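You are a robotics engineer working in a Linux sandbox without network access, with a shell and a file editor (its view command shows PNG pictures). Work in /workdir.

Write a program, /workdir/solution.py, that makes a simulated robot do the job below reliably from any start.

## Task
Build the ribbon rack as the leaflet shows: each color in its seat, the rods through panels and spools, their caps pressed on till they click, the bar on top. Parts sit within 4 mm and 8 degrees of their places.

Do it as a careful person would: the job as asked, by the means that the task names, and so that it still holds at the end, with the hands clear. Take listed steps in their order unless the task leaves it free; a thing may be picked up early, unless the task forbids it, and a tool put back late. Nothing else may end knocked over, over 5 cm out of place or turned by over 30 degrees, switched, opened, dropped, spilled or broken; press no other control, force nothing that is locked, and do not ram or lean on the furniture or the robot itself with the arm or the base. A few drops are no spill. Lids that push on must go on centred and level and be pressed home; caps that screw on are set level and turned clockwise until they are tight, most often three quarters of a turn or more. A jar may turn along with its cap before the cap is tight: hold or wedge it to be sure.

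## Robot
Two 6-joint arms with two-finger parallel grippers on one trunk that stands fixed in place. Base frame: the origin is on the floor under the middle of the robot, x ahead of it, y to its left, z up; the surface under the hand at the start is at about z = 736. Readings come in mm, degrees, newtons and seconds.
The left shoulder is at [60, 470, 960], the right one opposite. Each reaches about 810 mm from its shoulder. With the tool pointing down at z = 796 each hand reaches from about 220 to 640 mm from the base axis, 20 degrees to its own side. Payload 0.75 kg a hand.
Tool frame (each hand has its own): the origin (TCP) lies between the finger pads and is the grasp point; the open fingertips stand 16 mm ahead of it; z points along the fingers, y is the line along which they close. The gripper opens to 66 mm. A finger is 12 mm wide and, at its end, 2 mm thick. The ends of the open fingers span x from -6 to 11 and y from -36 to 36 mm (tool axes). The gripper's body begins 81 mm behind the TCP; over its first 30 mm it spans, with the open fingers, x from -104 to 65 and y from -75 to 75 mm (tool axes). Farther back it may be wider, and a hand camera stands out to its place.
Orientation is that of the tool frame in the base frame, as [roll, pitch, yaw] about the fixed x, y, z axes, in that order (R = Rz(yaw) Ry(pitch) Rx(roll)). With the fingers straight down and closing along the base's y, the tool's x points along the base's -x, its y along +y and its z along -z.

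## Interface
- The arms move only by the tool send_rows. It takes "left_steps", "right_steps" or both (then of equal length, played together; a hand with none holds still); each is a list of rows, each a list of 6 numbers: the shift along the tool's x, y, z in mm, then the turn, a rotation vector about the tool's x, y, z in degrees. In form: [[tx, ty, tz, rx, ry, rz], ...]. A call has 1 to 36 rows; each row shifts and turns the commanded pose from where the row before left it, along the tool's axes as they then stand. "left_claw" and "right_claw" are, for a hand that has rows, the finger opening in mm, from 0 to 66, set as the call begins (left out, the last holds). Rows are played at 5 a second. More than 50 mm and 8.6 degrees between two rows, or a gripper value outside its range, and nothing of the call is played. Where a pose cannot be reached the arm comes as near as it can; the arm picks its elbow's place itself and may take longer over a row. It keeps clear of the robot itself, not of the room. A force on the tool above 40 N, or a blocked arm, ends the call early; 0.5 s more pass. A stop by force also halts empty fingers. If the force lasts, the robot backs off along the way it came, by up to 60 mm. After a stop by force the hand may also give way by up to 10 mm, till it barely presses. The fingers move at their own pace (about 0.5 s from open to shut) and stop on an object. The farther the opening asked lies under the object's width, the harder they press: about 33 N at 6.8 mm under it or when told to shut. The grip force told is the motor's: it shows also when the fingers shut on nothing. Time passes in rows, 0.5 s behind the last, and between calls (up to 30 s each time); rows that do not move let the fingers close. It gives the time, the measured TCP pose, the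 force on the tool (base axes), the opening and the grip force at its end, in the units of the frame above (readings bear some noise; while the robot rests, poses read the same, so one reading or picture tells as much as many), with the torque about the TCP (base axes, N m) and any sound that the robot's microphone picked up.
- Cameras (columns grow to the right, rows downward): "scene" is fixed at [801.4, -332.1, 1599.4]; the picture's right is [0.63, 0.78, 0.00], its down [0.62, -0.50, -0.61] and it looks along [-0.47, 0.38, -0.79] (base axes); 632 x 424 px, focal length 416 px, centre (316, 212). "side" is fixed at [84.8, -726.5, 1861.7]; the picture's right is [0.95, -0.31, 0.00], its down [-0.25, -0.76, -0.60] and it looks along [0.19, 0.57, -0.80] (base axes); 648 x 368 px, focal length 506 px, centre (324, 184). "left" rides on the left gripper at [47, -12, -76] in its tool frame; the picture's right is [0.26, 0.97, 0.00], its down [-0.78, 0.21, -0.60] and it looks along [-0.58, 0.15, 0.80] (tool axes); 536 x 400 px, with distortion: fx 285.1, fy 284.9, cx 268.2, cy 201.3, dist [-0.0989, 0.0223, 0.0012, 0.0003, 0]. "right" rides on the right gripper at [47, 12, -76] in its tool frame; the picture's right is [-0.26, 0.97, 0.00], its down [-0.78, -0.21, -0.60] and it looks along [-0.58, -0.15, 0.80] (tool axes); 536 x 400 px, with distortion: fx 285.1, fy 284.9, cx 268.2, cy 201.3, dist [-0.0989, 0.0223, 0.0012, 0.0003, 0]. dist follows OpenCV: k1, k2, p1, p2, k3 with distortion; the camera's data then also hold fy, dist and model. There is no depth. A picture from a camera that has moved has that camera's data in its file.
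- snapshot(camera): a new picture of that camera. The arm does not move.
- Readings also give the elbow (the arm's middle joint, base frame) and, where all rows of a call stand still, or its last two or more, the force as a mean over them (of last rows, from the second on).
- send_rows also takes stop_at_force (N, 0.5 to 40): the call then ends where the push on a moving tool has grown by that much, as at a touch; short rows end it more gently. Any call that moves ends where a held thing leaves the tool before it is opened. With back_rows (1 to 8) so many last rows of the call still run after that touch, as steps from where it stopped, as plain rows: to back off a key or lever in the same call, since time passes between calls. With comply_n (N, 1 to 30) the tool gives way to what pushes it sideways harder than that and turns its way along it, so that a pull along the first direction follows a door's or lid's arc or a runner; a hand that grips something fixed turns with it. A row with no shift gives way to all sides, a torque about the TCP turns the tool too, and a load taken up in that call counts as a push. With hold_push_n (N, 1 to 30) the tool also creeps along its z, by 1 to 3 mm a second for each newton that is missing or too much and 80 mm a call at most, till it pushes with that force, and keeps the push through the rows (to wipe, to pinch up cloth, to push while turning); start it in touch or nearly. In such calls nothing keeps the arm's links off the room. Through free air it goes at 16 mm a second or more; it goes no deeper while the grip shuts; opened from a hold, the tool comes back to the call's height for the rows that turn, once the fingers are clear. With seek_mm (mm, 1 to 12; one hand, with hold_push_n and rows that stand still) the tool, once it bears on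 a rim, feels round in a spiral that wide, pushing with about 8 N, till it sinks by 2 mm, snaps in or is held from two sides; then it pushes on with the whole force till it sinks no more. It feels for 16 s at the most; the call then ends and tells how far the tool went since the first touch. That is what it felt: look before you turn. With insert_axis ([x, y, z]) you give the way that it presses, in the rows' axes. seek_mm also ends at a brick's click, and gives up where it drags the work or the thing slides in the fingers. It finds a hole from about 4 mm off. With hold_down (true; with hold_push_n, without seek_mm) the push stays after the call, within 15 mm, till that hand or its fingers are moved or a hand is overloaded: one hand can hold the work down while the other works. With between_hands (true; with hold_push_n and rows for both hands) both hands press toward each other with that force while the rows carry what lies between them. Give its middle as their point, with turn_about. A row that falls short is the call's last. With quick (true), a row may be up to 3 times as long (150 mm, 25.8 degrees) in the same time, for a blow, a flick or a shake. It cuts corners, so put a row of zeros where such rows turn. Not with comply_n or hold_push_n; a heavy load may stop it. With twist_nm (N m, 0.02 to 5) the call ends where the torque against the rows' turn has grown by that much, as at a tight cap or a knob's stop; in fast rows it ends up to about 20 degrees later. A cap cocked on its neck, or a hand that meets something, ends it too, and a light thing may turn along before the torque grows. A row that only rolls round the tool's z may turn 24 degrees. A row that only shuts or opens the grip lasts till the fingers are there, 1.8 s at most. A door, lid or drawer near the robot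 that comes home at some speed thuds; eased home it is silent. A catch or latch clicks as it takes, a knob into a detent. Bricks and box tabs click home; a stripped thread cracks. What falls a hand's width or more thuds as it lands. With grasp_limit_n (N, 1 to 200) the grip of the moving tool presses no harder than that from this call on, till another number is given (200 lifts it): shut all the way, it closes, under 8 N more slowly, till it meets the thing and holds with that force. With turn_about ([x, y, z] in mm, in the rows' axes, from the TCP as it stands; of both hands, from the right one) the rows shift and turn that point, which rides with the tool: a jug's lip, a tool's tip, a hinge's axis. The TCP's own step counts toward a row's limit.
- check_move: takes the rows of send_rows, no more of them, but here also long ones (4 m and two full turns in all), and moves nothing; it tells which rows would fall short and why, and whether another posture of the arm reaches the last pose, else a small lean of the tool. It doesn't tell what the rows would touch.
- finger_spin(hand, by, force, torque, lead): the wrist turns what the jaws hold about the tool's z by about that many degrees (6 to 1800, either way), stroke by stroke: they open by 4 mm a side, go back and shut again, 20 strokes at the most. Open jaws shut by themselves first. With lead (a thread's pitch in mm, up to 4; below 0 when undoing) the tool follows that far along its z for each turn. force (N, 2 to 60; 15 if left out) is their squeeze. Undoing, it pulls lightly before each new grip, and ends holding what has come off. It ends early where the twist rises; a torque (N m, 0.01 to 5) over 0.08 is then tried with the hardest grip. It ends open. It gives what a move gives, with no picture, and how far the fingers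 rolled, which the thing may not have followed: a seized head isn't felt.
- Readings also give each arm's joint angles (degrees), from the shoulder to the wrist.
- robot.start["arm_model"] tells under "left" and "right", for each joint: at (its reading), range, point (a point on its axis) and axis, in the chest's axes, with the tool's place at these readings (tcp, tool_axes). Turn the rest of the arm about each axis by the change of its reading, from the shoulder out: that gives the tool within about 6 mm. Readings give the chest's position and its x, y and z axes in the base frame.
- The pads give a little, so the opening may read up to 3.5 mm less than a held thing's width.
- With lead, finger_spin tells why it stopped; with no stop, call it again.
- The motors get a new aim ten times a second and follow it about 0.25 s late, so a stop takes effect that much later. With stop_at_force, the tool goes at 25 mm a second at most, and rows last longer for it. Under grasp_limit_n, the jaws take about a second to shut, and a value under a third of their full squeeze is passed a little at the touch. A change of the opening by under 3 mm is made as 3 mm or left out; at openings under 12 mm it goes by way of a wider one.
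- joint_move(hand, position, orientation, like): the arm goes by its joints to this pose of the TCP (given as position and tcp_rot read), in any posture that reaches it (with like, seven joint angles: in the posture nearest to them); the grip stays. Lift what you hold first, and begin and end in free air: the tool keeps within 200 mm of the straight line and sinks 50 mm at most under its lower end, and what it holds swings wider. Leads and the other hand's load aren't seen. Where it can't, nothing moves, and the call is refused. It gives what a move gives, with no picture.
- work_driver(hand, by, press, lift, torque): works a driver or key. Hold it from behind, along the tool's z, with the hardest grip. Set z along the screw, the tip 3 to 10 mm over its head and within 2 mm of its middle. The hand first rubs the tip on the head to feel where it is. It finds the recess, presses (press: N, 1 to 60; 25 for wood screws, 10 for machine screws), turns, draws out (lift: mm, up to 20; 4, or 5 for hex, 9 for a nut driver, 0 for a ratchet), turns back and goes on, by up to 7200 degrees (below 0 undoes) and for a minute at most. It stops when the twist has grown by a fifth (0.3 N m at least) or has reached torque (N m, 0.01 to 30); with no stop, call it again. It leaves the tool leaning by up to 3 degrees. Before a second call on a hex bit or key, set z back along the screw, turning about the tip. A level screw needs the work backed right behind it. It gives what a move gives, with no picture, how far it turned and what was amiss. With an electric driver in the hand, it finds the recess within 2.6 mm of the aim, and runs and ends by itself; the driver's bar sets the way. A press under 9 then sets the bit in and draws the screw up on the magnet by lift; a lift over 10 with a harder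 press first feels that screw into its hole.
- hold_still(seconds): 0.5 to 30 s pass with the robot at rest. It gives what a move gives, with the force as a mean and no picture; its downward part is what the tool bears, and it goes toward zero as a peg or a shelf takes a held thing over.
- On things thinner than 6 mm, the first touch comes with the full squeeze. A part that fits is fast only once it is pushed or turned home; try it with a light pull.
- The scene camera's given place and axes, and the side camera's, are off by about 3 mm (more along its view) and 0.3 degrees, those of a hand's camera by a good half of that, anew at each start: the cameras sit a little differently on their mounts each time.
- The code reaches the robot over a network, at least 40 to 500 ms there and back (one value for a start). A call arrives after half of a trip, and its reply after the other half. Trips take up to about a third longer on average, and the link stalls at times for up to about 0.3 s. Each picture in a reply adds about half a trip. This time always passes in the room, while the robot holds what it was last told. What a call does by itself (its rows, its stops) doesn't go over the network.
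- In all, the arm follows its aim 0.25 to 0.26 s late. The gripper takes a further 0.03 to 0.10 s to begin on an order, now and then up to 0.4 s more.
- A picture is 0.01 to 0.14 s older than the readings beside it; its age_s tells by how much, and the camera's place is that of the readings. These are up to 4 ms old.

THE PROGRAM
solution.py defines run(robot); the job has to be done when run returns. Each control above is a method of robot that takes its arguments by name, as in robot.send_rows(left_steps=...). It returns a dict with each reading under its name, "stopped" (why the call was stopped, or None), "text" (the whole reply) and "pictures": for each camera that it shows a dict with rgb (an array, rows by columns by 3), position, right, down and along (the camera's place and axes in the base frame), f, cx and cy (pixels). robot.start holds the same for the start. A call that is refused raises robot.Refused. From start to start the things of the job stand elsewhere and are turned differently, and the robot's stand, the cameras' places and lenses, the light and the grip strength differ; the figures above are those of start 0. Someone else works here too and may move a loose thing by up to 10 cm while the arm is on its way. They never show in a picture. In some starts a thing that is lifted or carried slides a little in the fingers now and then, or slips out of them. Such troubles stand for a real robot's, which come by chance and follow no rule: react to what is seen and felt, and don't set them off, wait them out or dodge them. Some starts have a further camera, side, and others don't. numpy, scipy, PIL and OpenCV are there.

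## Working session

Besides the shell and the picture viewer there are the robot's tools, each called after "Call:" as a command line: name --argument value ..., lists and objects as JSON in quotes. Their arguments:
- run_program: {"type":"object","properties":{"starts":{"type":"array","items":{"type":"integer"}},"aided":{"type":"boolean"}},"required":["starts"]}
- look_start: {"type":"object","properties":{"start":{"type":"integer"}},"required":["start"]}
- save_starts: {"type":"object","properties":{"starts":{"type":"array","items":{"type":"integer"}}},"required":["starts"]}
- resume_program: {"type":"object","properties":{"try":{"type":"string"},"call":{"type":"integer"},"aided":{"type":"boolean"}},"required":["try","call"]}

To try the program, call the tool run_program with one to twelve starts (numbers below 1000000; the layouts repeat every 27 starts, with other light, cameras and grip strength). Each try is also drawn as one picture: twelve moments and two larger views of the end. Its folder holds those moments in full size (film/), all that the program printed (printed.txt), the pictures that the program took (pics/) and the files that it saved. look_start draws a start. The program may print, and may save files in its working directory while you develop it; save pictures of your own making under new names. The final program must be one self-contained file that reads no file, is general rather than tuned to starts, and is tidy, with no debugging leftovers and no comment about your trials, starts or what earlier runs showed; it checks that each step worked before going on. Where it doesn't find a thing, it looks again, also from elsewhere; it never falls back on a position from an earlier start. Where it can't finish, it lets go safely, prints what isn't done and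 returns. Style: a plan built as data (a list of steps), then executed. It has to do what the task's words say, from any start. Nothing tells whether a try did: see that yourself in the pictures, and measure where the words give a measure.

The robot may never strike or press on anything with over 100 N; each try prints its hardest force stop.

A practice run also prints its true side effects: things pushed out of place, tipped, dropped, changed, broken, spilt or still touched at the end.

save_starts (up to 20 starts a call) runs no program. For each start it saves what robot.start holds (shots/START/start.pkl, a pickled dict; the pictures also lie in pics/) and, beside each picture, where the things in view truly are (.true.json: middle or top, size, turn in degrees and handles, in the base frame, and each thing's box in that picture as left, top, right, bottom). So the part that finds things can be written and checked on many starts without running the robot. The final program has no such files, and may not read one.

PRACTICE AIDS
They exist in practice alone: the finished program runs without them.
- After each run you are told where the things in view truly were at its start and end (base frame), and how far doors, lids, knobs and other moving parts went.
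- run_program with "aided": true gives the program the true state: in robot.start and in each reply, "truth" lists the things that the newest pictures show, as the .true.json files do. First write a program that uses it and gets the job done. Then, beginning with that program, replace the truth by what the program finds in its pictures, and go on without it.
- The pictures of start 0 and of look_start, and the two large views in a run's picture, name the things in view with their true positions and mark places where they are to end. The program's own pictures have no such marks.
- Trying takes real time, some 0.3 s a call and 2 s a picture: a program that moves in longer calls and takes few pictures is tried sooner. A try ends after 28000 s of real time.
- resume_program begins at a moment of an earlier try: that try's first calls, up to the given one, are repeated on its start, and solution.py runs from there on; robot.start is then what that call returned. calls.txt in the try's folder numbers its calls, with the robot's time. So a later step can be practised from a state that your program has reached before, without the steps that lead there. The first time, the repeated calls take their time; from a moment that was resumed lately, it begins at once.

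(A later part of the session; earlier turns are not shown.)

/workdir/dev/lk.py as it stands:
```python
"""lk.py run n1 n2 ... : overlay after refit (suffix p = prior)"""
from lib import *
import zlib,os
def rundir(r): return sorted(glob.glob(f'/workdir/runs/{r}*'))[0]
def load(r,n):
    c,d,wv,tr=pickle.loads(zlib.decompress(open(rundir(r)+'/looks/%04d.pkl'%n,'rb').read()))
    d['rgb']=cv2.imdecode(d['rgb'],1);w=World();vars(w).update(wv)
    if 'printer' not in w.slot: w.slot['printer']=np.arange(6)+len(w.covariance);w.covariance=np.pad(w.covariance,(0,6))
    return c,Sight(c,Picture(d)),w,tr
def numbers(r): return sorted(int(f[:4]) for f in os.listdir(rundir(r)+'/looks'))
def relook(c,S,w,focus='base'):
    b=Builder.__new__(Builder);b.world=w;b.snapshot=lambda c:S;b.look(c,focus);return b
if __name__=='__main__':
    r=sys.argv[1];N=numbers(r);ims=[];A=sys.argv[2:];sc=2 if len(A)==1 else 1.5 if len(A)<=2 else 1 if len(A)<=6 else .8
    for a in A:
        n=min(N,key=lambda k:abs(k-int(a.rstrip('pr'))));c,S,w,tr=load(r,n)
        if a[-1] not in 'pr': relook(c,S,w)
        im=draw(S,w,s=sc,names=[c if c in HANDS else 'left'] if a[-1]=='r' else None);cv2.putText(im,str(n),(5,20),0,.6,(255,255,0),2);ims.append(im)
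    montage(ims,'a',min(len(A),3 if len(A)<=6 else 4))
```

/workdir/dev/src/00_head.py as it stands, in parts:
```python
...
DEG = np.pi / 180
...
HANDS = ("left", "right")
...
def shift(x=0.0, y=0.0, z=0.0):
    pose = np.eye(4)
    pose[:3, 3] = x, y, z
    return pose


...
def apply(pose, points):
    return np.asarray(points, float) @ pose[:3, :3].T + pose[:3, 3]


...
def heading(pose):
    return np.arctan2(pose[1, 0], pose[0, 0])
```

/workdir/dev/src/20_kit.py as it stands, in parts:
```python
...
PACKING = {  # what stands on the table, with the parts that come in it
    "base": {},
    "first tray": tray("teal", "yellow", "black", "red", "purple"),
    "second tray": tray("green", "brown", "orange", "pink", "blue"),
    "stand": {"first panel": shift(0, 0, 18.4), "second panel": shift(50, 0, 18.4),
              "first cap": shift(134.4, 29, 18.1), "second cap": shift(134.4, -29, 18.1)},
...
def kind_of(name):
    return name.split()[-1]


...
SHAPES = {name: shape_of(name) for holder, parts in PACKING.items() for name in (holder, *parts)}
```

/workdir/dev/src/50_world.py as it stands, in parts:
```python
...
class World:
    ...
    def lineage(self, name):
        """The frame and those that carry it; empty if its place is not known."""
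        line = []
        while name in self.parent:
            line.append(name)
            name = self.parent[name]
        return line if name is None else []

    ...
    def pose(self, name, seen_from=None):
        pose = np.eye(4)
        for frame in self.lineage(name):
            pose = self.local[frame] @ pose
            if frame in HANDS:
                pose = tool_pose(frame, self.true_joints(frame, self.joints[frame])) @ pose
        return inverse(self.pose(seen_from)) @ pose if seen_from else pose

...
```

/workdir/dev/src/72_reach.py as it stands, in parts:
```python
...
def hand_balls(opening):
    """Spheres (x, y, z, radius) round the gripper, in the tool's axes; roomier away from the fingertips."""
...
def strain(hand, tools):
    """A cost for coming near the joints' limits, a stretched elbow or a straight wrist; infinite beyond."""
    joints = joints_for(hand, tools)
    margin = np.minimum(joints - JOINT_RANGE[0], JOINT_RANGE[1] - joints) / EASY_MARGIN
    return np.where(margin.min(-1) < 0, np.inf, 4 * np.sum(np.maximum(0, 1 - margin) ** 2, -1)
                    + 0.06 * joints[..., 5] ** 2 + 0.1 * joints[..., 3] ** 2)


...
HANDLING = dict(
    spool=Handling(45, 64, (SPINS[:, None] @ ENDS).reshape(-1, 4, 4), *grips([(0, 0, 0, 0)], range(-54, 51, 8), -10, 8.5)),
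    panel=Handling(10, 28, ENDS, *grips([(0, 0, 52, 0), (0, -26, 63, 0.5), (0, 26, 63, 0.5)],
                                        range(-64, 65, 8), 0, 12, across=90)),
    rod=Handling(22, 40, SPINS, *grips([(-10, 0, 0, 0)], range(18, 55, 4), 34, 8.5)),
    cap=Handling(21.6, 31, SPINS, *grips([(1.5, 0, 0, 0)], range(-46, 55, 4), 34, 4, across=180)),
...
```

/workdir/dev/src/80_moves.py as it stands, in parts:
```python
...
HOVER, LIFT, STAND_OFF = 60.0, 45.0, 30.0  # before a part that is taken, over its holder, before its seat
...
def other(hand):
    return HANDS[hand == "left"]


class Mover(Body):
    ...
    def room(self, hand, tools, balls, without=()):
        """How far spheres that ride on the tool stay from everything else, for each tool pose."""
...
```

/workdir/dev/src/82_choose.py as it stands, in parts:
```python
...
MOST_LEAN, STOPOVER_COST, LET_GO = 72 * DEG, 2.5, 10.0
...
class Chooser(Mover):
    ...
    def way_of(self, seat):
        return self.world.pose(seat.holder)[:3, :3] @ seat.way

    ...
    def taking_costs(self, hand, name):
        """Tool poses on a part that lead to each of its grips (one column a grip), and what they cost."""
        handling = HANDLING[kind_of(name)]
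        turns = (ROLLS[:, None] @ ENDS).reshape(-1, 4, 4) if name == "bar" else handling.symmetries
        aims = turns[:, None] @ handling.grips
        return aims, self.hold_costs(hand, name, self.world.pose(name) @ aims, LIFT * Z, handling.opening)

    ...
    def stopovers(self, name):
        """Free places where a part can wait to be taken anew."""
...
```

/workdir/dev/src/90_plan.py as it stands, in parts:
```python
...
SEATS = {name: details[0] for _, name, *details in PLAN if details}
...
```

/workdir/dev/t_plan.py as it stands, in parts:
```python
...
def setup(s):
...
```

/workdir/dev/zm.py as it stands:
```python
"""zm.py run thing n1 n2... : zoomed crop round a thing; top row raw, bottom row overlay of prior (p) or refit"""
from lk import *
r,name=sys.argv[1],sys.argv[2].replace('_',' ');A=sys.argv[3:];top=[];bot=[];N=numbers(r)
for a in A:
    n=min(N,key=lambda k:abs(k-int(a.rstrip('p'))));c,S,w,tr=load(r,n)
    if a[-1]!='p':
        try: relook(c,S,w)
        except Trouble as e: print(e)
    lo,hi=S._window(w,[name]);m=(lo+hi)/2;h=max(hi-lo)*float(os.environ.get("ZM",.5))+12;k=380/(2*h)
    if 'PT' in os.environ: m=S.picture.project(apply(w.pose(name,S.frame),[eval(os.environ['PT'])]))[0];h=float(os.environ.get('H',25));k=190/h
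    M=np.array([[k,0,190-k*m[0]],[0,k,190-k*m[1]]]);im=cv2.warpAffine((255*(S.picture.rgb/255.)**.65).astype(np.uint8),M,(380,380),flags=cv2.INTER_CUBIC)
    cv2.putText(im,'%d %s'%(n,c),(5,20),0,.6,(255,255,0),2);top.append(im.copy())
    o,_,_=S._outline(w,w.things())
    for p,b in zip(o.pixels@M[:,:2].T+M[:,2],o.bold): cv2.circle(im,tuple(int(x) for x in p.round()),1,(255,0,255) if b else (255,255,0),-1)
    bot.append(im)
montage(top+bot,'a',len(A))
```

```bash
cd /workdir/dev; export OMP_NUM_THREADS=1 OPENBLAS_NUM_THREADS=1; cat > q1.py <<'E'
from lk import *
for n in (530,541,551,580):
    c,S,w,tr=load('028_start35',n)
    print(n,c,'bar',apply(w.pose('bar'),SHAPES['bar'].corners.mean(0)).round(1),[ {k:v for k,v in t.items() if k not in ('box','size','handles')} for t in tr if 'bar' in t['name'] or 'base' in t['name'] or 'stand' in t['name']])
print(SHAPES['bar'].corners.min(0),SHAPES['bar'].corners.max(0))
E
python q1.py | cut -c1-700; python zm.py 028_start35 bar 541p 551p 579p; grep "^\[11[0-9]\]" ../runs/028_start21/log.txt | cut -c1-220
```

```text
530 right bar [591.6 -47.7 739.2] [{'name': 'oak rack base', 'centre': [428.0, 153.0, 749.0], 'yaw': -81.0, 'tilt': 0, 'foot_top_z': [733.0, 765.0]}, {'name': 'oak tie bar', 'centre': [590.0, -48.0, 742.0], 'yaw': 97.0, 'tilt': 0, 'foot_top_z': [733.0, 751.0]}]
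541 left bar [351.8 -16.2 798.4] [{'name': 'oak rack base', 'centre': [428.0, 153.0, 749.0], 'yaw': -81.0, 'tilt': 0, 'foot_top_z': [733.0, 765.0]}, {'name': 'oak tie bar', 'centre': [351.0, -19.0, 799.0], 'yaw': 90.0, 'tilt': 4, 'foot_top_z': [786.0, 812.0]}]
551 left bar [352.7 -15.8 743.6] [{'name': 'oak rack base', 'centre': [428.0, 153.0, 749.0], 'yaw': -81.0, 'tilt': 0, 'foot_top_z': [733.0, 765.0]}, {'name': 'oak tie bar', 'centre': [352.0, -16.0, 742.0], 'yaw': 90.0, 'tilt': 4, 'foot_top_z': [733.0, 752.0]}]
580 right bar [353.7 -15.  746.7] [{'name': 'oak rack base', 'centre': [428.0, 153.0, 749.0], 'yaw': -81.0, 'tilt': 0, 'foot_top_z': [733.0, 765.0]}, {'name': 'oak tie bar', 'centre': [353.0, -16.0, 742.0], 'yaw': 90.0, 'tilt': 4, 'foot_top_z': [733.0, 752.0]}]
[-94.  -6.   0.] [94.  6. 18.]
[110]   mv l [545.4  55.3 850.1] dq [-22.07  -6.73   6.62   8.65  10.94 -24.29] short [ 0.03  0.25 -0.38 -0.15  0.12  0.41] F [0.2, -0.4, 2.5] w 45.60
[111]    pursue brown spool [0.82 0.82 0.  ] 1.00 [ 0.36 -0.02  0.3   0.01 -0.75 -0.29]
[111]    pursue base [0.77 0.77] 0.76 [ 0.29  0.18 -1.36  0.05  0.16  0.06]
[114]   mv l [548.   46.7 834.8] dq [ 0.   -0.48 -0.14 -0.39  0.52  0.52] short [ 0.01 -0.23  0.17 -0.08 -0.16  0.02] F [1.1, -0.8, -3.4] w 45.20
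[114] TROUBLE something holds the left hand up
[116]   mv r [ 299.7 -441.2 1118.6] dq [ -0.07   1.02 -12.35   0.01  11.34  -0.01] short [ 0.37 -0.31 -0.18  0.04  0.14 -0.11] F [-3.9, -0.3, -4.9] w 66.00
[117] choice 1.01 left base [26.2 36.  41.4] lean 34.93
[118]   mv l [546.5  54.2 846.8] dq [-0.41 -1.71 -0.06 -2.51  2.97  2.24] short [-0.01 -0.12 -0.08 -0.3   0.26  0.25] F [2.1, -1.7, 2.1] w 45.20
[119]    pursue brown spool [0.31 0.89 5.  ] 1.00 [  0.94  -0.22   1.63  -1.57 -21.88   0.73]
[119]    pursue base [0.85 0.85] 0.64 [ 0.18 -0.22 -0.6  -0.09 -0.12  0.1 ]
```

View /workdir/v/a.png

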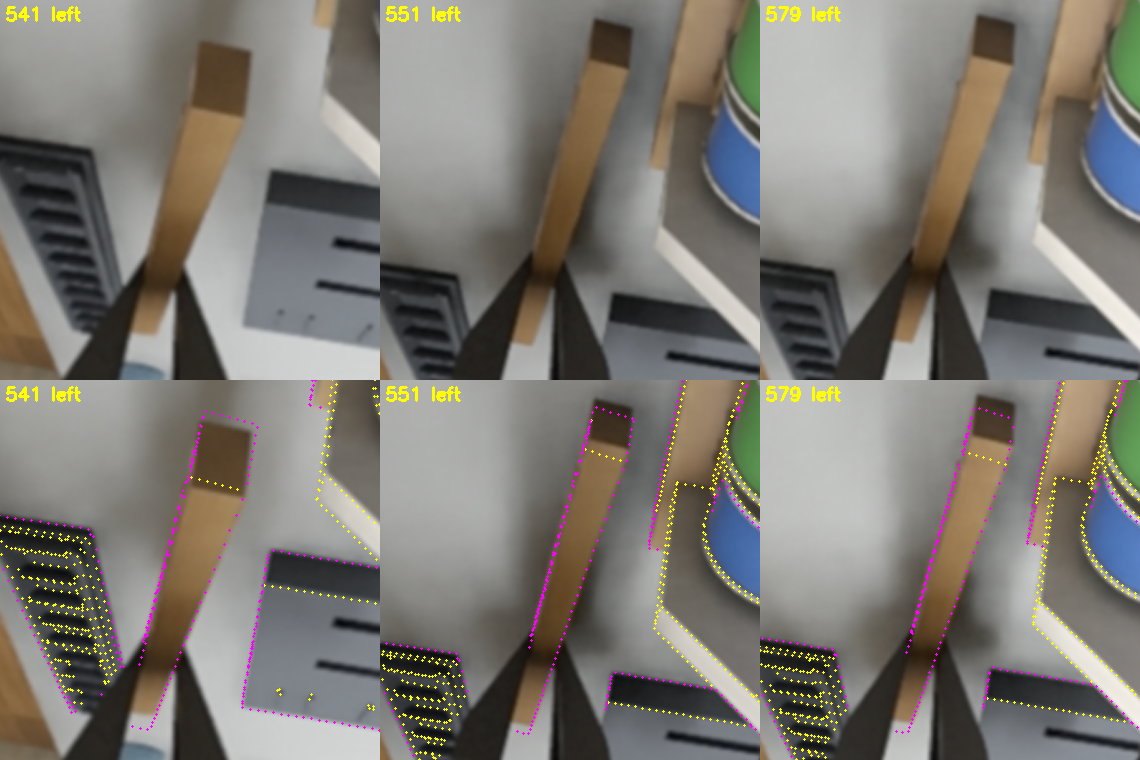

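```bash
cd /workdir/dev; export OMP_NUM_THREADS=1 OPENBLAS_NUM_THREADS=1; python lk.py 028_start21 109p 111p 119p; sed -n '108,116p' ../runs/028_start21/calls.txt | cut -c1-260; cat f2.py; cat src/70_drive.py
```

```text
108 208.3 s send_rows
109 208.4 s snapshot
110 212.0 s send_rows
111 212.2 s snapshot
112 214.6 s send_rows
113 215.6 s send_rows
114 216.6 s send_rows
115 218.1 s send_rows
116 220.5 s send_rows
import re,glob,numpy as np,sys
for f in sorted(sum([glob.glob(f'/workdir/runs/{r}_*/log.txt') for r in sys.argv[1:]],[])):
    out=[];last=''
    step=0
    for l in open(f):
        m=re.match(r'\[(\d+)\] STEP (\d+)',l)
        if m: step=int(m[2])
        m=re.match(r'\[(\d+)\]\s+pursue (base|stand|cradle|first tray|second tray|bar) \[(.*?)\] (\S+) \[(.*)\]',l)
        if m:
            a=np.array(m[3].split(),float);v=np.array(m[5].split(),float)
            if len(a)==2 and (a[1]!=a[0] or (np.linalg.norm(v[:3])>9 and step>5)): out.append('%s:%s(s%d) %.2f>%.2f %.0fmm'%(m[1],m[2],step,a[0],a[1],np.linalg.norm(v[:3])))
    print(f.split('/')[-2],'; '.join(out[:14]))
# ---------------------------------------------------------------------------------------------------
# Driving the soft joints

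GIVE = np.array([0.68, 0.25, 0.25, 1.1, 0.5, 3.0]) * DEG  # per N m
SAG = np.array([0, 0.17, 0.15, 1.4, 0.85, 0]) * DEG  # per N m of the arm's own weight
FRICTION = np.array([0.28, 0.34, 0.43, 0.13, 0.12, 0.3]) * DEG  # lead that a joint needs to move
FRICTION_BY_LOAD = np.array([0, 0.06, 0, 0, 0, 0]) * DEG
LEAST_TURN = np.array([0.05, 0.04, 0.05, 0.1, 0.08, 0.15]) * DEG
AIM_SCATTER = play(0.4, 0.12)  # by which the robot misses a commanded pose, anew with each move
ROW_SHIFT, ROW_TURN, MOST_ROWS = 48.0, 8.3 * DEG, 36
STILL = [0.0] * 6


class Drive:
    """Turns wanted joint readings into rows, and learns by how much a command has to lead each joint."""

    def __init__(self, hand, joints):
        self.hand = hand
        self.leads = np.zeros(12)  # further leads: to one side, and to the side that a joint moves to
        self.covariance = np.diag(np.repeat([0.12 * DEG, 0.08 * DEG], 6) ** 2)
        self.lose_track(joints)

    def _command_for(self, joints, torques=0.0):
        weight = gravity_torques(self.hand, joints)
        friction = FRICTION + FRICTION_BY_LOAD * np.abs(weight) + self.leads[6:]
        return tool_pose(self.hand, joints - SAG * weight + self.leads[:6] + self.way * friction + GIVE * torques)

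    def lose_track(self, joints):
        """The robot has set the commanded pose itself, so it can only be guessed."""
        self.way, self.aim, self.turned_at = np.zeros(6), joints, joints
        self.command, self.exact = self._command_for(joints), False

    def rows(self, start, path, torques=0.0):
        """Rows along a path of joint readings. The first one only takes up the joints' friction."""
        torques = np.broadcast_to(torques, (len(path) + 1, 6))
        ahead = path[min(1, len(path) - 1)] - start
        self.way = np.where(np.abs(ahead) > LEAST_TURN, 0.75 * np.sign(ahead), 0.4 * np.sign(self.way))
        self.aim = self.turned_at = start
        rows = self._rows_to(self._command_for(start, torques[0]))
        for joints, load in zip(path, torques[1:]):
            side = np.sign(joints - self.aim)
            way = np.where(np.abs(joints - self.aim) > LEAST_TURN, side, self.way)
            self.turned_at = np.where(way == self.way, self.turned_at, self.aim)
            self.way, self.aim = way, np.where(way == side, joints, self.aim)
            rows += self._rows_to(self._command_for(self.aim, load))
        return rows

    def _rows_to(self, pose):
        distance, angle = gap_between(self.command, pose)
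        rows = []
        for left in range(int(max(distance / ROW_SHIFT, angle / ROW_TURN)) + 1, 0, -1):
            step = step_between(self.command, pose) / left
            rows.append(np.r_[step[:3].round(1), (step[3:] / DEG).round(2)].tolist())
            self.command = self.command @ from_step(rows[-1] * play(1, 1))
        return rows

    def learn(self, start, reached):
        """After a move through free air: corrects the leads by how far the driven joints fell short."""
        drift = min(1, 0.015 + np.linalg.norm(reached - start) / (60 * DEG))
        self.covariance += np.diag(np.repeat([0.15 * DEG, 0.05 * DEG], 6) ** 2) * drift
        root = np.linalg.pinv(joint_twists(self.hand, reached)) @ adjoint(tool_pose(self.hand, reached)) * AIM_SCATTER
        scatter = np.sum(root ** 2, 1)
        sticking = 2 * scatter ** 2 / (scatter + (self.aim - self.turned_at) ** 2)
        noise = root @ root.T + np.diag(sticking + (0.04 * DEG) ** 2)
        driven = np.abs(self.way) == 1
        slopes = np.c_[np.eye(6), np.diag(self.way)][driven]
        spread = self.covariance @ slopes.T
        gain = spread @ np.linalg.inv(slopes @ spread + noise[np.ix_(driven, driven)])
        self.leads = np.clip(self.leads + gain @ (self.aim - reached)[driven], -0.3 * DEG, 0.3 * DEG)
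        self.covariance -= gain @ spread.T


def paced(hand, waypoints, pace):
    """Joint angles along the waypoints, about pace mm apart, and closer together toward both ends."""
    poses = [tool_pose(hand, joints) for joints in waypoints]
    gaps = np.array([gap_between(a, b) for a, b in zip(poses, poses[1:])])
    lengths = np.c_[gaps * (1, 260), 200 * np.abs(np.diff(waypoints, axis=0))].max(1)
    marks = np.r_[0, np.cumsum(lengths / pace + 1e-9)]
    count = int(marks[-1] + min(2.5, marks[-1])) + 1
    strides = np.minimum(np.minimum(np.arange(1, count + 1) / 2, np.arange(count, 0, -1) ** 1.5 / 8), 1)
    at = np.cumsum(strides) * marks[-1] / strides.sum()
    return np.stack([np.interp(at, marks, angles) for angles in np.transpose(waypoints)], 1)
```

View /workdir/v/a.png

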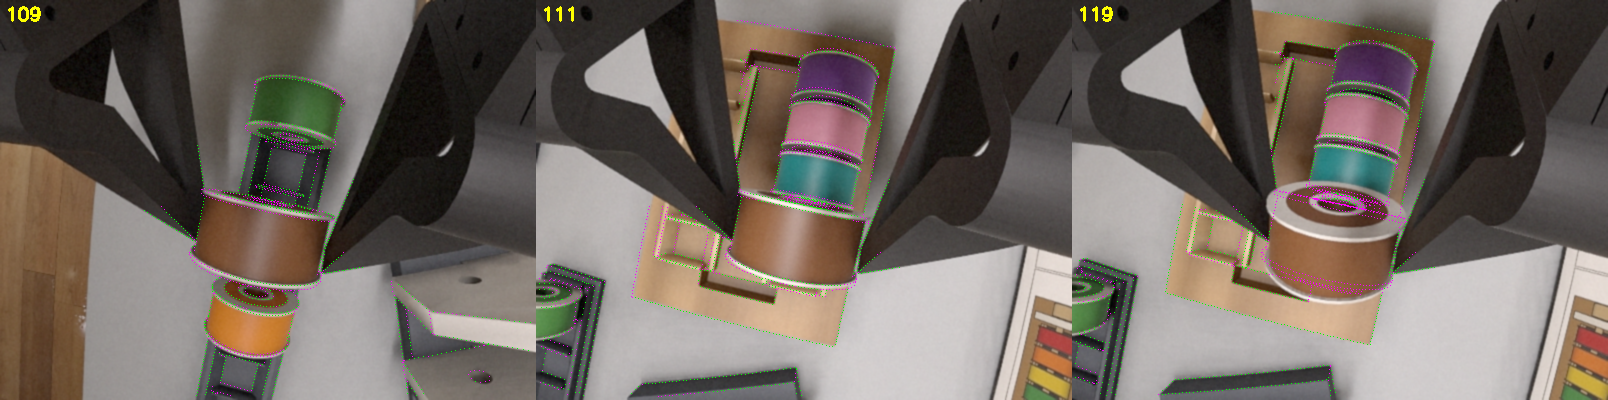

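```bash
cd /workdir/dev; export OMP_NUM_THREADS=1 OPENBLAS_NUM_THREADS=1; cat src/20_kit.py | sed -n 1,132p; cat lib.py | head -30; cat t_plan.py
```

```text
# ---------------------------------------------------------------------------------------------------
# The kit. Round parts have their axis along x; holders have their origin on the table.

COLOURS = dict(  # as multiples of the table's grey
    table=(1, 1, 1), oak=(1.04, .79, .54), pine=(1, .8, .56), white=(.88, .84, .76), slate=(.42, .43, .47),
    bore=(.25, .21, .17), slot=(.45, .3, .17), finger=(.16, .15, .13), bulk=(.16, .15, .13), cap=(.3, .62, .58),
    red=(.85, .21, .16), orange=(1.15, .6, .17), yellow=(1.1, .9, .15), green=(.39, .73, .31),
    blue=(.26, .44, .87), purple=(.53, .29, .67), pink=(1.18, .72, .83), teal=(.2, .61, .58),
    brown=(.6, .35, .2), black=(.2, .18, .17), coal=(.26, .26, .26), flange=(.88, .84, .76), paper=(1.4, 1.4, 1.4))
STUFFS = list(COLOURS)
TABLE, BULK = STUFFS.index("table"), STUFFS.index("bulk")
PAINTED = [number for number, stuff in enumerate(STUFFS) if stuff not in ("bore", "slot", "finger", "flange")]
TABLE_LEVEL, DARK_LEVEL = 140.0, 8.0
LOG_COLOURS = np.log(np.array(list(COLOURS.values())) * TABLE_LEVEL + DARK_LEVEL)

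PLATE_TOP, ROW_Y, SEAT_PITCH, PANEL_X = 18.0, 36.0, 26.2, 75.5
HOLE_Z, NOTCH_Z, PANEL_TOP, TENON_LENGTH = 22.8, 67.0, 81.0, 15.0
ROD_LENGTH, HEAD_LENGTH, BAR_NOTCH = 172.0, 17.4, 6.0
PANEL_Z, AXIS_Z, DIVIDER_HEIGHT, CAP_X, CAP_BORE = 18.6, 41.4, 14.0, 92.6, 8.0


def seats(y, z, count, height, stuff):
    """Two sloping rails with dividers between them."""
    rail, end = ((10.4, 0), (20.3, 0), (20.3, 7.3), (17.2, 7.3)), count * SEAT_PITCH / 2 + 1.4
    ridge = ((-1.5, 0), (1.5, 0), (1.5, height - 4), (0.5, height), (-0.5, height), (-1.5, height - 4))
    return ([prism(-end, end, [(y + side * a, z + b) for a, b in rail], stuff) for side in (-1, 1)]
            + [Solid([[(x + a, y + side * 14, z + b) for a, b in ridge] for side in (-1, 1)], stuff)
               for x in (np.arange(count + 1) - count / 2) * SEAT_PITCH])


def base_shape():
    solids = [box((-100, 100), (-70, 70), (0, PLATE_TOP), "oak")]
    for side in (-1, 1):
        solids.append(box(side * PANEL_X + np.r_[-5.75, 5.75], (-25.8, 25.8), (17, PLATE_TOP + 0.02), "slot"))
        solids += seats(side * ROW_Y, PLATE_TOP, 5, DIVIDER_HEIGHT, "pine")
    return Shape(solids)


def spool_shape(colour):
    return Shape([drum(-10.4, 10.4, 21.7, colour), drum(-11.1, -9.7, 23, "flange"), drum(9.7, 11.1, 23, "flange"),
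                  drum(-11.12, 11.12, 16.8, colour), drum(-11.14, 11.14, 9.5, "flange"),
                  drum(-11.16, 11.16, 6.2, "bore")])


def panel_shape():
    outline = [(-66, 0), (66, 0), (66, 45.3), (40.5, NOTCH_Z), (-40.5, NOTCH_Z), (-66, 45.3)]
    solids = [prism(-5, 5, outline, "white"), box((-5, 5), (-25, 25), (-TENON_LENGTH, 0), "white")]
    for side in (-1, 1):
        ear = [(side * y, z) for y, z in ((6.75, NOTCH_Z), (40.5, NOTCH_Z), (24, PANEL_TOP), (6.75, PANEL_TOP))]
        solids += [prism(-5, 5, ear, "white"), drum(-5.02, 5.02, 4.5, "bore", side * ROW_Y, HOLE_Z)]
    return Shape(solids)


def rod_shape():
    shape = Shape([knob(0, -HEAD_LENGTH, 11, 2.5, "pine"),
                   lathed([(-1, 3.9), (ROD_LENGTH - 5.5, 3.9), (ROD_LENGTH, 1.7)], "pine")])
    shape.stress[shape.edges[:, 0, 0] > ROD_LENGTH - 6] = 8  # seen from the head, only the tip shows the tilt
    return shape


def cap_shape():
    return Shape([knob(-8.5, 8.5, 11, 2.7, "cap"), drum(-8.52, 0, 4, "finger")])


def bar_shape():
    feet = ((-94, -PANEL_X - 5.8), (5.8 - PANEL_X, PANEL_X - 5.8), (PANEL_X + 5.8, 94))
    return Shape([box((-94, 94), (-6, 6), (BAR_NOTCH, 18), "oak")]
                 + [box(xs, (-6, 6), (0, BAR_NOTCH), "oak") for xs in feet])


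def tray_shape():
    return Shape([box((-123, 123), (-24, 24), (0, 5), "coal")] + seats(0, 5, 9, 7.5, "coal"))


def stand_shape():
    return Shape([box((-25, 75), (-60, 60), (0, 17.5), "slate"), box((75, 165), (-60, 60), (0, 7), "slate")]
                 + [box((120.5, 148.5), (y - 1.5, y + 1.5), (7, 10), "slate") for y in (-38.5, -19.5, 19.5, 38.5)])


def cradle_shape():
    return Shape([box((-7.2, 163.5), (-40, 40), (0, 4.6), "slate")]
                 + [box((x - 4, x + 4), ys, (4.6, 21.8), "slate") for x in (16, 140.7)
                    for ys in ((-40, -30), (-22, 22), (30, 40))])


def printer_shape():
    return Shape([box((-55, 55), (-60, 60), (0, 70), "slate"), box((-87, 33), (-40, 40), (70, 71), "paper")])


@functools.lru_cache
def finger_shape(opening):
    """Both fingers in the tool's axes, from sections given as (z, least x, most x, inner face, outer face)."""
    def piece(side, stuff, *sections):
        return Solid([[(x, side * (opening / 2 + y), z) for x, y in ((a, near), (b, near), (b, far), (a, far))]
                      for z, a, b, near, far in sections], stuff)

    widest = (-41, -32, 33, 5, 27)
    return Shape([solid for side in (-1, 1) for solid in (
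        piece(side, "finger", (16, -0.8, 9.6, 0, 0.3), (-20, -13.4, 15.7, 3.4, 19.5)),
        piece(side, "bulk", (-15, -14, 17, 2.7, 19), widest),
        piece(side, "bulk", widest, (-72, -28, 28, 7, 32)))])


def tray(*colours):
    return {f"{colour} spool": shift(2 * SEAT_PITCH * (place - 2), 0, 28.5) for place, colour in enumerate(colours)}


PACKING = {  # what stands on the table, with the parts that come in it
    "base": {},
    "first tray": tray("teal", "yellow", "black", "red", "purple"),
    "second tray": tray("green", "brown", "orange", "pink", "blue"),
    "stand": {"first panel": shift(0, 0, 18.4), "second panel": shift(50, 0, 18.4),
              "first cap": shift(134.4, 29, 18.1), "second cap": shift(134.4, -29, 18.1)},
    "cradle": {"first rod": shift(0.8, 25.9, 20.4), "second rod": shift(0.8, -25.9, 20.4)},
    "bar": {},
    "printer": {}}


def kind_of(name):
    return name.split()[-1]


def shape_of(name):
    makers = dict(base=base_shape, tray=tray_shape, stand=stand_shape, cradle=cradle_shape, bar=bar_shape,
                  printer=printer_shape, panel=panel_shape, rod=rod_shape, cap=cap_shape,
                  spool=lambda: spool_shape(name.split()[0]))
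    return makers[kind_of(name)]()


SHAPES = {name: shape_of(name) for holder, parts in PACKING.items() for name in (holder, *parts)}


import glob,sys,time,re
for f in sorted(glob.glob('/workdir/dev/src/*.py')): exec(compile(open(f).read(),f,'exec'))
from util import *
np.set_printoptions(precision=2,suppress=True,linewidth=200)
def T_of(p,rpy):
    T=shift(*p);T[:3,:3]=Rotation.from_euler('xyz',rpy,degrees=True).as_matrix();return T
def kit_poses(T):
    g=lambda n:[t for t in T if n in t['name']]
    c=lambda t:np.array(t['centre'],float)
    b=g('base')[0];zt=b['centre'][2]-16
    mk=lambda xy,a:shift(xy[0],xy[1],0)@turn(Z,a)
    ang=lambda v:np.arctan2(v[1],v[0])
    out=dict(base=mk(c(b),b['yaw']*DEG))
    if g('bar'): out['bar']=mk(c(g('bar')[0]),g('bar')[0]['yaw']*DEG)
    for n,cs in (('first tray','teal yellow black red purple'),('second tray','green brown orange pink blue')):
        I=[i for i,k in enumerate(cs.split()) if g(k+' ribbon')]
        if len(I)>=2:
            C=np.array([c(g(cs.split()[i]+' ribbon')[0]) for i in I]);f=np.polyfit(np.array(I)-2,C,1);out[n]=mk(f[1],ang(f[0]))
    if len(g('panel'))==2:
        ps=g('panel');a=ps[0]['yaw']*DEG;out['stand']=mk((c(ps[0])+c(ps[1]))/2,a)@shift(-25)
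    if len(g('rod'))==2:
        rs=g('rod');out['cradle']=mk((c(rs[0])+c(rs[1]))/2,(rs[0]['yaw']+90)*DEG)@shift(-77)
    return zt,out
def start_world(st):
    w=World();S={}
    for h in HANDS:
        T=T_of(st[h+'_position'],st[h+'_tcp_rot']);w.read_arm(h,joints_for(h,T),st[h+'_gripper_width'])
    for c,d in st['pictures'].items():
        p=Picture(d);S[c]=Sight(c,p)
        if c in HANDS: w.put(c+' camera',c,inverse(w.pose(c))@p.told_pose,play((1.7,1.7,2.5),.2))
from lib import *
def setup(s):
    for k in (0,27,54,81):
        try:
            w,S=start_world(start(s+k));true_world(s+k,w)
        except Exception: continue
        if len(w.things())==22 or s>26: break
    b=Builder.__new__(Builder);b.world=w;b.take=lambda *a:0;b.bareness=1.0*(TABLE_SPOTS[:,0]>215)
    if w.pose('base')[1,0]>0: w.hand_over('base','table',turn(Z,np.pi))
    return b,w
if __name__=='__main__':
 import lib;lib.note=lambda *a:0
 for s in map(int,sys.argv[1:]):
    b,w=setup(s)
    out=[];t=time.time()
    for n in SEATS:
        if not w.lineage(n): out.append('?');continue
        o=''
        for k in range(4):
            
            try: c=b.pick(n,SEATS[n])
            except Trouble: o+='XX';w.put(n,'base',SEATS[n].pose,SEATED);break
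            o+='%s%.0f'%(c.hand[0],c.cost)+('' if c.seat is SEATS[n] else c.seat.holder[0].upper());w.put(n,c.seat.holder,c.seat.pose,SEATED)
            if c.seat is SEATS[n]: break
        out.append(('| ' if n[:5] in('first','bar') else '')+o)
    print('%2d'%s,w.pose('base')[:2,3].astype(int),int(heading(w.pose('base'))/DEG),' '.join(out),'%.0fs'%(time.time()-t))
```

```bash
cd /workdir/dev; export OMP_NUM_THREADS=1 OPENBLAS_NUM_THREADS=1; cat > q2.py <<'E'
from lk import *
def state(r,n,ck):
    c,S,w,tr=load(r,n)
    b=relook(c,S,w); rest=pickle.load(open(rundir(r)+'/ck%02d.pkl'%ck,'rb'))[4]; vars(b).update(rest); return b
def why(b,hand,name,seat,grips=None):
    H=HANDLING[kind_of(name)];grips=b.world.pose(hand,name)[None] if grips is None else grips
    tools=(b.world.pose(seat.holder)@seat.pose@H.symmetries[:,None]@grips).reshape(-1,4,4)
    out=b.way_of(seat)*(seat.entry+STAND_OFF)
    lean=np.arccos(np.clip(-tools[:,2,2],-1,1));tools=tools[lean<MOST_LEAN]
    passed=np.array([tools,tools@shift(z=-25),tools@shift(z=-HOVER),shift(*out)@tools]);st=strain(hand,passed)
    rooms=np.array([b.room(hand,p,hand_balls(g),(name,other(hand))) for p,g in zip([tools,*passed],(H.width-3,H.width+10,H.width+10,66,H.width-3))])
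    ok=np.isfinite(st).all(0)
    if not ok.any(): return 'strain',np.isfinite(st).sum(1)
    k=np.argmax(np.where(ok,rooms.min(0),-99));return rooms[:,k].round(1),st[:,k].round(1)
if __name__=='__main__':
    b=state('028_start21',119,4)
    for s in [SEATS['brown spool']]+b.stopovers('brown spool'): print(s.holder,s.pose[:3,3],why(b,'left','brown spool',s))
    b=state('028_start35',580,17)
    print(len(b.stopovers('bar')))
    for s in [SEATS['bar']]+b.stopovers('bar')[:12]: print(s.holder,s.pose[:3,3],why(b,'right','bar',s))
E
python q2.py
```

```text
   pursue brown spool [0.31 0.89 5.  ] 0.9976190476190476 [  0.94  -0.22   1.63  -1.57 -21.88   0.73]
   pursue base [0.85 0.85] 0.6364902506963789 [ 0.18 -0.22 -0.6  -0.09 -0.12  0.1 ]
base [26.2 36.  41.4] (array([-24. , -24. , -13.4,  -6.4,   0.4]), array([1.3, 1.4, 1.4, 0.9]))
base [52.4 36.  41.4] (array([-24. , -24. , -14.3,  -6.4, -14.3]), array([1.3, 1.4, 1.5, 1.1]))
base [-52.4 -36.   41.4] (array([-7. , -7. ,  4.5,  4.8, 29.4]), array([1. , 0.9, 0.8, 0.7]))
base [-26.2 -36.   41.4] (array([-7.4, -7.4,  4.8, 13.5, 28.8]), array([0.6, 0.6, 0.5, 0.5]))
base [  0.  -36.   41.4] (array([-7.4, -7.4,  4.8, 21.9, 19.7]), array([0.7, 0.7, 0.6, 0.5]))
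base [ 26.2 -36.   41.4] (array([-23.5, -23.5,  -6.4,   9.3,  13.2]), array([4.5, 4.5, 4.4, 4.2]))
base [ 52.4 -36.   41.4] (array([-24. , -24. , -14.3,   4.6,   6. ]), array([3.7, 3.8, 3.8, 3.3]))
first tray [-104.8    0.    28.5] (array([-21.8, -21.8,  -9.5, -15.5, -14.7]), array([1.6, 1.9, 2.3, 1.8]))
first tray [104.8   0.   28.5] (array([-42.4, -42.4, -50.9, -21.1, -27.5]), array([3.8, 3.7, 3.4, 3.2]))
second tray [-52.4   0.   28.5] (array([-20.3, -20.3,  -8.1,   9. ,  10.8]), array([4.4, 4.2, 4. , 4.3]))
second tray [52.4  0.  28.5] ('strain', array([0, 0, 6, 0]))
   pursue bar [0.64 0.64 2.  ] 0.3798342541436464 [-0.02 -0.02  0.05 -0.08  0.22  0.04]
   pursue base [0.57 0.57] 0.36642943933344907 [ 0.1   0.23 -0.06 -0.06  0.03 -0.06]
5
base [ 0.   0.  79.6] ('strain', array([0, 0, 0, 0]))
table [ 352. -120.    0.] (array([ 0.7,  0.2, 24.2, 40. , 40. ]), array([1.7, 1.6, 1.5, 1.4]))
table [352. -68.   0.] (array([ 0.7,  0.2, 24.2, 40. , 40. ]), array([1.8, 1.7, 1.7, 1.6]))
table [300. -16.   0.] (array([ 0.7,  0.2, 24.2, 40. , 40. ]), array([0.2, 0.2, 0.2, 0.2]))
table [352. -16.   0.] (array([ 0.7,  0.2, 24.2, 39. , 40. ]), array([0.1, 0.1, 0.1, 0.1]))
table [508.  36.   0.] ('strain', array([0, 0, 1, 0]))
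```

```bash
cd /workdir/dev; export OMP_NUM_THREADS=1 OPENBLAS_NUM_THREADS=1; sed -n 30,80p lib.py; (python t_plan.py $(seq 27 40) | grep -v "^choice" > /tmp/a1 &  python t_plan.py $(seq 41 53) | grep -v "^choice" > /tmp/a2; wait); cat /tmp/a1 /tmp/a2; python f2.py 027 028 | cut -c1-250
```

```text
        if c in HANDS: w.put(c+' camera',c,inverse(w.pose(c))@p.told_pose,play((1.7,1.7,2.5),.2))
        else: w.put(c+' camera',None,p.told_pose,play((3,3,6),.35))
    return w,S
def true_world(s,w,sd=1):
    zt,K=kit_poses(truth(s));w.put('table',None,shift(z=zt),play((0,0,.4*sd),0))
    for n,T in K.items():
        w.put(n,'table',T,play((.6*sd,.6*sd,0),(0,0,.5*sd)))
        for p,L in PACKING[n].items(): w.put(p,n,L,play(.3,.3))
    return w
def draw(S,w,names=None,s=1.5,g=.7,flip=None):
    names=names or w.things()+[h for h in HANDS if S.frame.startswith(h)]
    o,mem,wt=S._outline(w,names)
    im=cv2.resize((255*(np.clip(S.picture.rgb,0,255)/255)**g).astype(np.uint8),None,fx=s,fy=s,interpolation=cv2.INTER_CUBIC)
    if len(mem):
        off,wo=o.search(4);m=(wo*np.exp(-.5*(off/.7)**2)).sum(1)
        for i,u in enumerate(o.pixels): cv2.circle(im,(int((u[0]+.5)*s),int((u[1]+.5)*s)),1 if s>1.7 else 0,(0,255,0) if m[i]>.2 else (255,0,255),-1)
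    return im[::-1,::-1].copy() if S.frame[0] in 'lr' else im
def note(*a): print(*a)
27 [415 -81] -98 r1 r0 l2 r0 l3Br0 l0 r0 l1 r0 r0 | r1 r0 | l1 l2 | r1 r2 | r0 5s
28 [472 460] -80 l0 l0 l0 l0 l0 l0 l0 l0 l0 l0 | l0 l0 | l2 l2 | XX XX | l0 3s
29 [515 -17] -85 l1 r4 l2 r2 l4Fr1 l0 r1 l1 r0 r0 | r5 r0 | l1 l1 | r1 r1 | r5 6s
30 [407 242] -81 l0 r3Fl0 l0 l1 l0 l0 r3Fl0 l0 l0 r3Sl0 | XX XX | l2 l2 | r8 r1 | l1 8s
31 [459  25] -63 l0 r3Bl0 l1 r3 l2 l0 r1 l0 r0 r0 | r2 r0 | l2 l2 | r2 r2 | l1 4s
32 [462  98] -76 l0 r3Fl0 l0 l1 l1 l0 l2 l0 l0 r1 | r6Bl2 r1 | l2 l2 | r2 r3 | l1 5s
33 [468 133] -72 l0 l1 l0 l0 l0 l0 l0 l0 l0 r3 | r6Bl1 r2 | l2 l2 | r3 r6 | l0 9s
34 [439 207] -86 l0 l1 l1 l0 l0 l0 l0 l0 l0 r3Sl0 | l3 r6Sl2 | l2 l2 | r4 r1 | l1 5s
35 [427 153] -80 l0 r4Fl0 l0 l2 l0 l0 r4Fl0 l0 l1 r2 | r5Bl0 r3 | l2 l2 | r2 r1 | r7Tl0 7s
36 [464  89] -80 l0 r4Bl0 l1 l2 l1 l0 r4Bl0 l0 l1 r1 | r6Bl2 r1 | l2 l2 | r4 r7Sr3 | l6 20s
37 [448  37] -85 l0 r2 l1 r1 l1 l0 r1 l0 r0 r0 | r6Bl1 r0 | l2 l2 | r1 r1 | l6 4s
38 [506  61] -83 l0 r4Bl1 l1 l1 l2 l0 r4Sl1 l0 l0 r1 | r9Bl5 r1 | l1 l2 | r2 r2 | l2 5s
39 [473  -7] -88 l1 r2 l1 r1 l4Br1 l0 r1 l1 r0 r0 | r5 r0 | l2 l2 | r1 r1 | r2 5s
40 [467  44] -71 l0 r4Bl0 l1 r3 l2 l0 r1 l0 r1 r1 | r4 r1 | l2 l2 | r2 r2 | l1 5s
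41 [452 120] -86 l0 l0 l0 l0 l0 l0 l0 l0 l0 r1 | r6Bl0 r3 | l2 l2 | r3 r7Sr2 | l0 9s
42 [451 133] -90 l0 l1 XX l0 l2 l0 l0 l2 l0 r1 | r6Bl0 r3 | l2 l2 | r1 r1 | l0 4s
43 [465 114] -167 l1 r4Bl0 l1 l1 l0 l0 l1 l1 l0 r3Sl0 | r6Bl0 r3 | XX XX | r2 r6Sr2 | l2 11s
44 [454  90] -81 l0 r3Bl0 l1 l0 l1 l0 l1 l0 l0 r1 | r5Bl1 r1 | l2 l2 | r1 r2 | l1 4s
45 [458  93] -81 l0 l1 l0 l0 l1 l0 l0 l0 l0 r1 | r5Bl1 r1 | l2 l2 | r1 r1 | r5 4s
46 [520  26] -83 l1 r4Fl1 l1 l4 r4 l0 r2 l1 r1 r1 | r9Bl2 r1 | l1 l2 | r1 r1 | r5 5s
47 [424  30] -88 l0 r2 l1 r1 l1 l0 r1 l0 r0 r0 | r5Bl0 r0 | l1 l2 | r1 r1 | r3 4s
48 [509  64] -81 l0 r3Fl1 l1 l3 l2 l0 r3Fl0 l0 l1 r1 | r11Bl7 r1 | l1 l2 | r3 r8Sr2 | l1 13s
49 [438  82] -82 l0 r3Fl0 l0 l2 l1 l0 r2 l0 l1 r1 | r5Bl1 r1 | l2 l2 | r1 r1 | l1 5s
50 [427 -42] -86 l1 r1 l1 r0 l3Br0 l0 r0 l1 r0 r0 | r2 r0 | l1 l2 | r1 r2 | l6 5s
51 [487 132] -93 l0 l2 l1 l0 l1 l0 l1 l0 l0 r2 | r10Bl0 r12Bl0 | l1 l2 | r2 r5 | l0 8s
52 [440  20] -99 l0 r1 l1 r1 l1 l0 r1 l0 r0 r0 | r4Bl2 r0 | l1 l2 | r1 r1 | r2 4s
53 [485 -38] -80 l1 r1 l2 r1 l3Fr1 l0 r0 l1 r0 r0 | r2 r0 | l1 l2 | r1 r1 | l11Tr1 5s
027_start14 347:base(s14) 0.39>0.60 9mm; 352:base(s14) 0.48>0.79 8mm
027_start15 
027_start17 45:second tray(s2) 0.22>0.73 17mm; 53:base(s2) 0.53>0.98 18mm; 65:base(s2) 0.53>0.85 13mm; 105:second tray(s4) 0.47>0.76 12mm; 234:second tray(s10) 0.40>0.91 15mm; 244:base(s10) 0.20>0.79 13mm; 256:stand(s11) 0.14>0.91 15mm; 265:base(s11)
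027_start18 
027_start2 
027_start20 
027_start21 23:first tray(s1) 0.22>0.68 14mm; 37:base(s1) 0.64>0.86 14mm; 59:first tray(s2) 0.07>0.80 19mm; 72:first tray(s2) 0.04>0.75 17mm; 118:second tray(s4) 0.43>0.68 17mm; 177:second tray(s7) 0.56>0.80 22mm; 185:first tray(s7) 0.02>0.82 20mm; 2
027_start22 31:base(s1) 0.51>0.97 13mm
027_start23 
027_start25 
027_start26 
027_start4 
028_start21 
028_start22 29:first tray(s1) 0.53>0.93 3mm
028_start30 
028_start31 
028_start32 368:base(s14) 0.40>0.82 18mm; 372:base(s14) 0.12>0.84 19mm
028_start33 392:base(s14) 0.40>0.72 15mm; 396:base(s14) 0.14>0.86 16mm; 480:bar(s17) 0.29>0.67 15mm
028_start34 
028_start35 
028_start36 
028_start37 23:first tray(s1) 0.41>0.73 13mm
028_start38 418:base(s14) 0.40>0.73 15mm; 422:base(s14) 0.16>0.90 15mm
028_start42 
```

```bash
cd /workdir/dev; export OMP_NUM_THREADS=1 OPENBLAS_NUM_THREADS=1; grep "choice" ../runs/028_start42/log.txt | sed -n 3p; cat > q3.py <<'E'
from t_plan import *
b,w=setup(42)
print({n:(w.pose(n)[:2,3].round(),round(heading(w.pose(n))/DEG)) for n in PACKING if w.lineage(n)}, w.pose('teal spool')[:3,3])
for h in HANDS: print(h,b.taking_costs(h,'teal spool')[1].min(0))
from lk import *
c,S,w,tr=load('028_start42',numbers('028_start42')[20]);print({n:(w.pose(n)[:2,3].round(),round(heading(w.pose(n))/DEG)) for n in PACKING if w.lineage(n)})
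for n in (360,362,364,366,368,370,372,374,376,378):
    n=min(numbers('028_start32'),key=lambda k:abs(k-n));c,S,w,tr=load('028_start32',n)
    print(n,c,w.pose('base')[:3,3].round(1),[(t['centre'],t['yaw']) for t in tr if 'base' in t['name']])
E
python q3.py | cut -c1-420; grep "^\[3[67][0-9]\]" ../runs/028_start32/log.txt | grep -v " mv\|align" | cut -c1-140 | head -24
```

```text
[83] choice 2.70 left base [ 0.  36.  41.4] lean 14.00
{'base': (array([451., 133.]), -90), 'first tray': (array([243., 294.]), -79), 'second tray': (array([319., -36.]), -83), 'stand': (array([516., -54.]), -84), 'cradle': (array([420., 462.]), -73), 'bar': (array([344., 406.]), 102)} [223.02 396.95 775.5 ]
left [inf inf inf inf inf inf inf inf inf inf inf inf inf inf]
right [inf inf inf inf inf inf inf inf inf inf inf inf inf inf]
{'base': (array([456., 133.]), -90), 'second tray': (array([323., -36.]), -84), 'stand': (array([520., -55.]), -85), 'cradle': (array([426., 462.]), -74), 'bar': (array([349., 405.]), 102), 'printer': (array([ 665., -356.]), 11)}
359 left [469.1  98.7 744.9] [([462.0, 99.0, 760.0], -76.0)]
361 left [469.1  98.7 744.9] [([462.0, 99.0, 760.0], -76.0)]
363 left [469.   98.8 744.8] [([462.0, 99.0, 760.0], -76.0)]
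366 left [469.   98.8 744.8] [([462.0, 99.0, 760.0], -76.0)]
368 left [468.4  99.2 744.9] [([462.0, 99.0, 760.0], -76.0)]
370 left [461.2 114.6 744.8] [([462.0, 99.0, 760.0], -76.0)]
372 left [461.5 114.6 744.8] [([462.0, 99.0, 760.0], -76.0)]
375 left [468.1  98.6 744.8] [([462.0, 99.0, 760.0], -76.0)]
375 left [468.1  98.6 744.8] [([462.0, 99.0, 760.0], -76.0)]
377 left [468.8  98.5 744.8] [([462.0, 99.0, 760.0], -76.0)]
[361]    pursue second rod [0.72 0.72 2.  ] 0.97 [ 0.18 -0.01 -0.1   0.   -0.03  0.02]
[361]    pursue base [0.84 0.84] 0.80 [-0.28 -0.51 -1.03 -0.01  0.1  -0.09]
[361]    tilt [0.36 0.35 0.36 0.38 0.4  0.47 0.49 0.53 0.57 0.59 0.73 0.63 0.64 0.53 0.53 0.49 0.47 0.43 0.4  0.38 0.42] [ 0.04  0.   -0.02 
[363]    pursue second rod [0.77 0.77 0.  ] 0.97 [-0.01  0.   -0.01 -0.    0.01 -0.01]
[363]    pursue base [0.86 0.86] 0.79 [-0.15  0.05 -0.29 -0.    0.04  0.01]
[366]    pursue second rod [0.66 0.66 2.  ] 0.75 [-0.01  0.01  0.02 -0.01  0.   -0.01]
[366]    pursue base [0.8 0.8] 0.74 [-0.59 -0.63 -0.23  0.01  0.04  0.15]
[366]  stage 155 [-154.27    0.67   -0.85] [-0.06 -0.22  0.09]
[368]    pursue second rod [0.68 0.68 2.  ] 0.68 [-0.06  0.    0.05 -0.01  0.    0.  ]
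[368]    pursue base [0.4  0.82] 0.57 [-17.4   -2.43  -1.78   0.12   0.24   0.32]
[368]  stage 110 [-92.51   3.67  -0.02] [ 0.38 -0.35 -0.14]
[370]    pursue second rod [0.67 0.67 2.  ] 0.61 [-0.05 -0.03  0.05 -0.01 -0.01  0.05]
[370]    pursue base [0.41 0.41] 0.48 [-0.03  0.5   0.09  0.02 -0.    0.1 ]
[370]  stage 65 [-65.7    1.71   0.52] [ 0.18 -0.03  0.11]
[372]    pursue second rod [0.58 0.58 2.  ] 0.56 [-0.19 -0.05  0.04 -0.01 -0.02 -0.  ]
[372]    pursue base [0.12 0.84] 0.45 [18.47  2.67  1.45  0.2  -0.19 -0.87]
[372]  stage 28 [-45.56  -3.12  -0.21] [-0.41  0.17  1.2 ]
[372] CAUGHT second rod 45.56 [-45.6    0.47  -0.74] [ 0.    0.24 -0.37]
[375]    pursue second rod [0.62 0.62 2.  ] 0.56 [-0.08  0.02  0.03 -0.01 -0.01 -0.01]
[375]    pursue base [0.84 0.84] 0.41 [ 0.06  0.7  -0.05 -0.    0.07  0.06]
[375]  stage 28 [-28.3   -0.88  -0.18] [-0.16  0.31 -0.57]
[377]    pursue second rod [0.63 0.63 2.  ] 0.56 [ 0.    0.03  0.04 -0.   -0.02  0.  ]
[377]    pursue base [0.66 0.66] 0.38 [ 0.1  -0.74 -0.19  0.01  0.02 -0.2 ]
[377]  stage 8 [-7.61 -0.49  0.5 ] [-0.34  0.1  -0.08]
```

```bash
cd /workdir/dev; export OMP_NUM_THREADS=1 OPENBLAS_NUM_THREADS=1; grep "^\[3\(6[4-9]\|7[0-4]\)\]" ../runs/028_start32/log.txt | grep " mv" | cut -c1-200; python lk.py 028_start32 366p 368p 368 370p 372p 372 >/dev/null
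```

```text
[364]   mv l [371.3 350.5 794.1] dq [ 0.93  0.16 -0.23  0.6  -0.26  0.6 ] short [ 0.17 -0.2  -0.1  -0.42 -0.04  0.5 ] F [-4.3, 0.0, 2.6] w 20.10
[365]   mv l [375.8 331.2 794.1] dq [ 3.52  0.37 -1.3   1.   -1.05  2.59] short [ 0.09 -0.15 -0.16 -0.48  0.02  0.39] F [-5.0, 1.5, 2.8] w 20.10
[367]   mv l [385.9 287.8 793.9] dq [ 7.29  1.47 -3.59  1.94 -2.13  5.69] short [ 0.09 -0.19 -0.1  -0.56  0.05  0.69] F [-5.0, 2.1, 2.2] w 20.10
[369]   mv l [391.7 260.7 795.6] dq [ 4.43  1.07 -2.42  0.52 -1.26  4.37] short [ 0.24  0.02  0.17  0.12 -0.09 -0.03] F [-4.0, 3.7, 1.9] w 20.10
[371]   mv l [400.3 223.6 795.5] dq [ 5.21  2.26 -4.51  0.14 -1.21  5.4 ] short [ 0.04  0.02  0.11 -0.05  0.03 -0.4 ] F [-4.9, 2.4, 0.9] w 20.10
[373]   mv l [400.7 232.4 795.8] dq [-1.39 -0.07  0.11 -0.79  1.   -1.79] short [-0.1   0.13  0.07  0.29 -0.17 -0.39] F [4.6, -3.1, -4.3] w 20.10
[374]   mv l [406.7 208.  794.7] dq [ 3.18  1.83 -3.75 -0.95 -0.6   4.16] short [-0.06 -0.04 -0.04  0.04 -0.02 -0.04] F [-5.3, 2.7, 1.6] w 20.10
```

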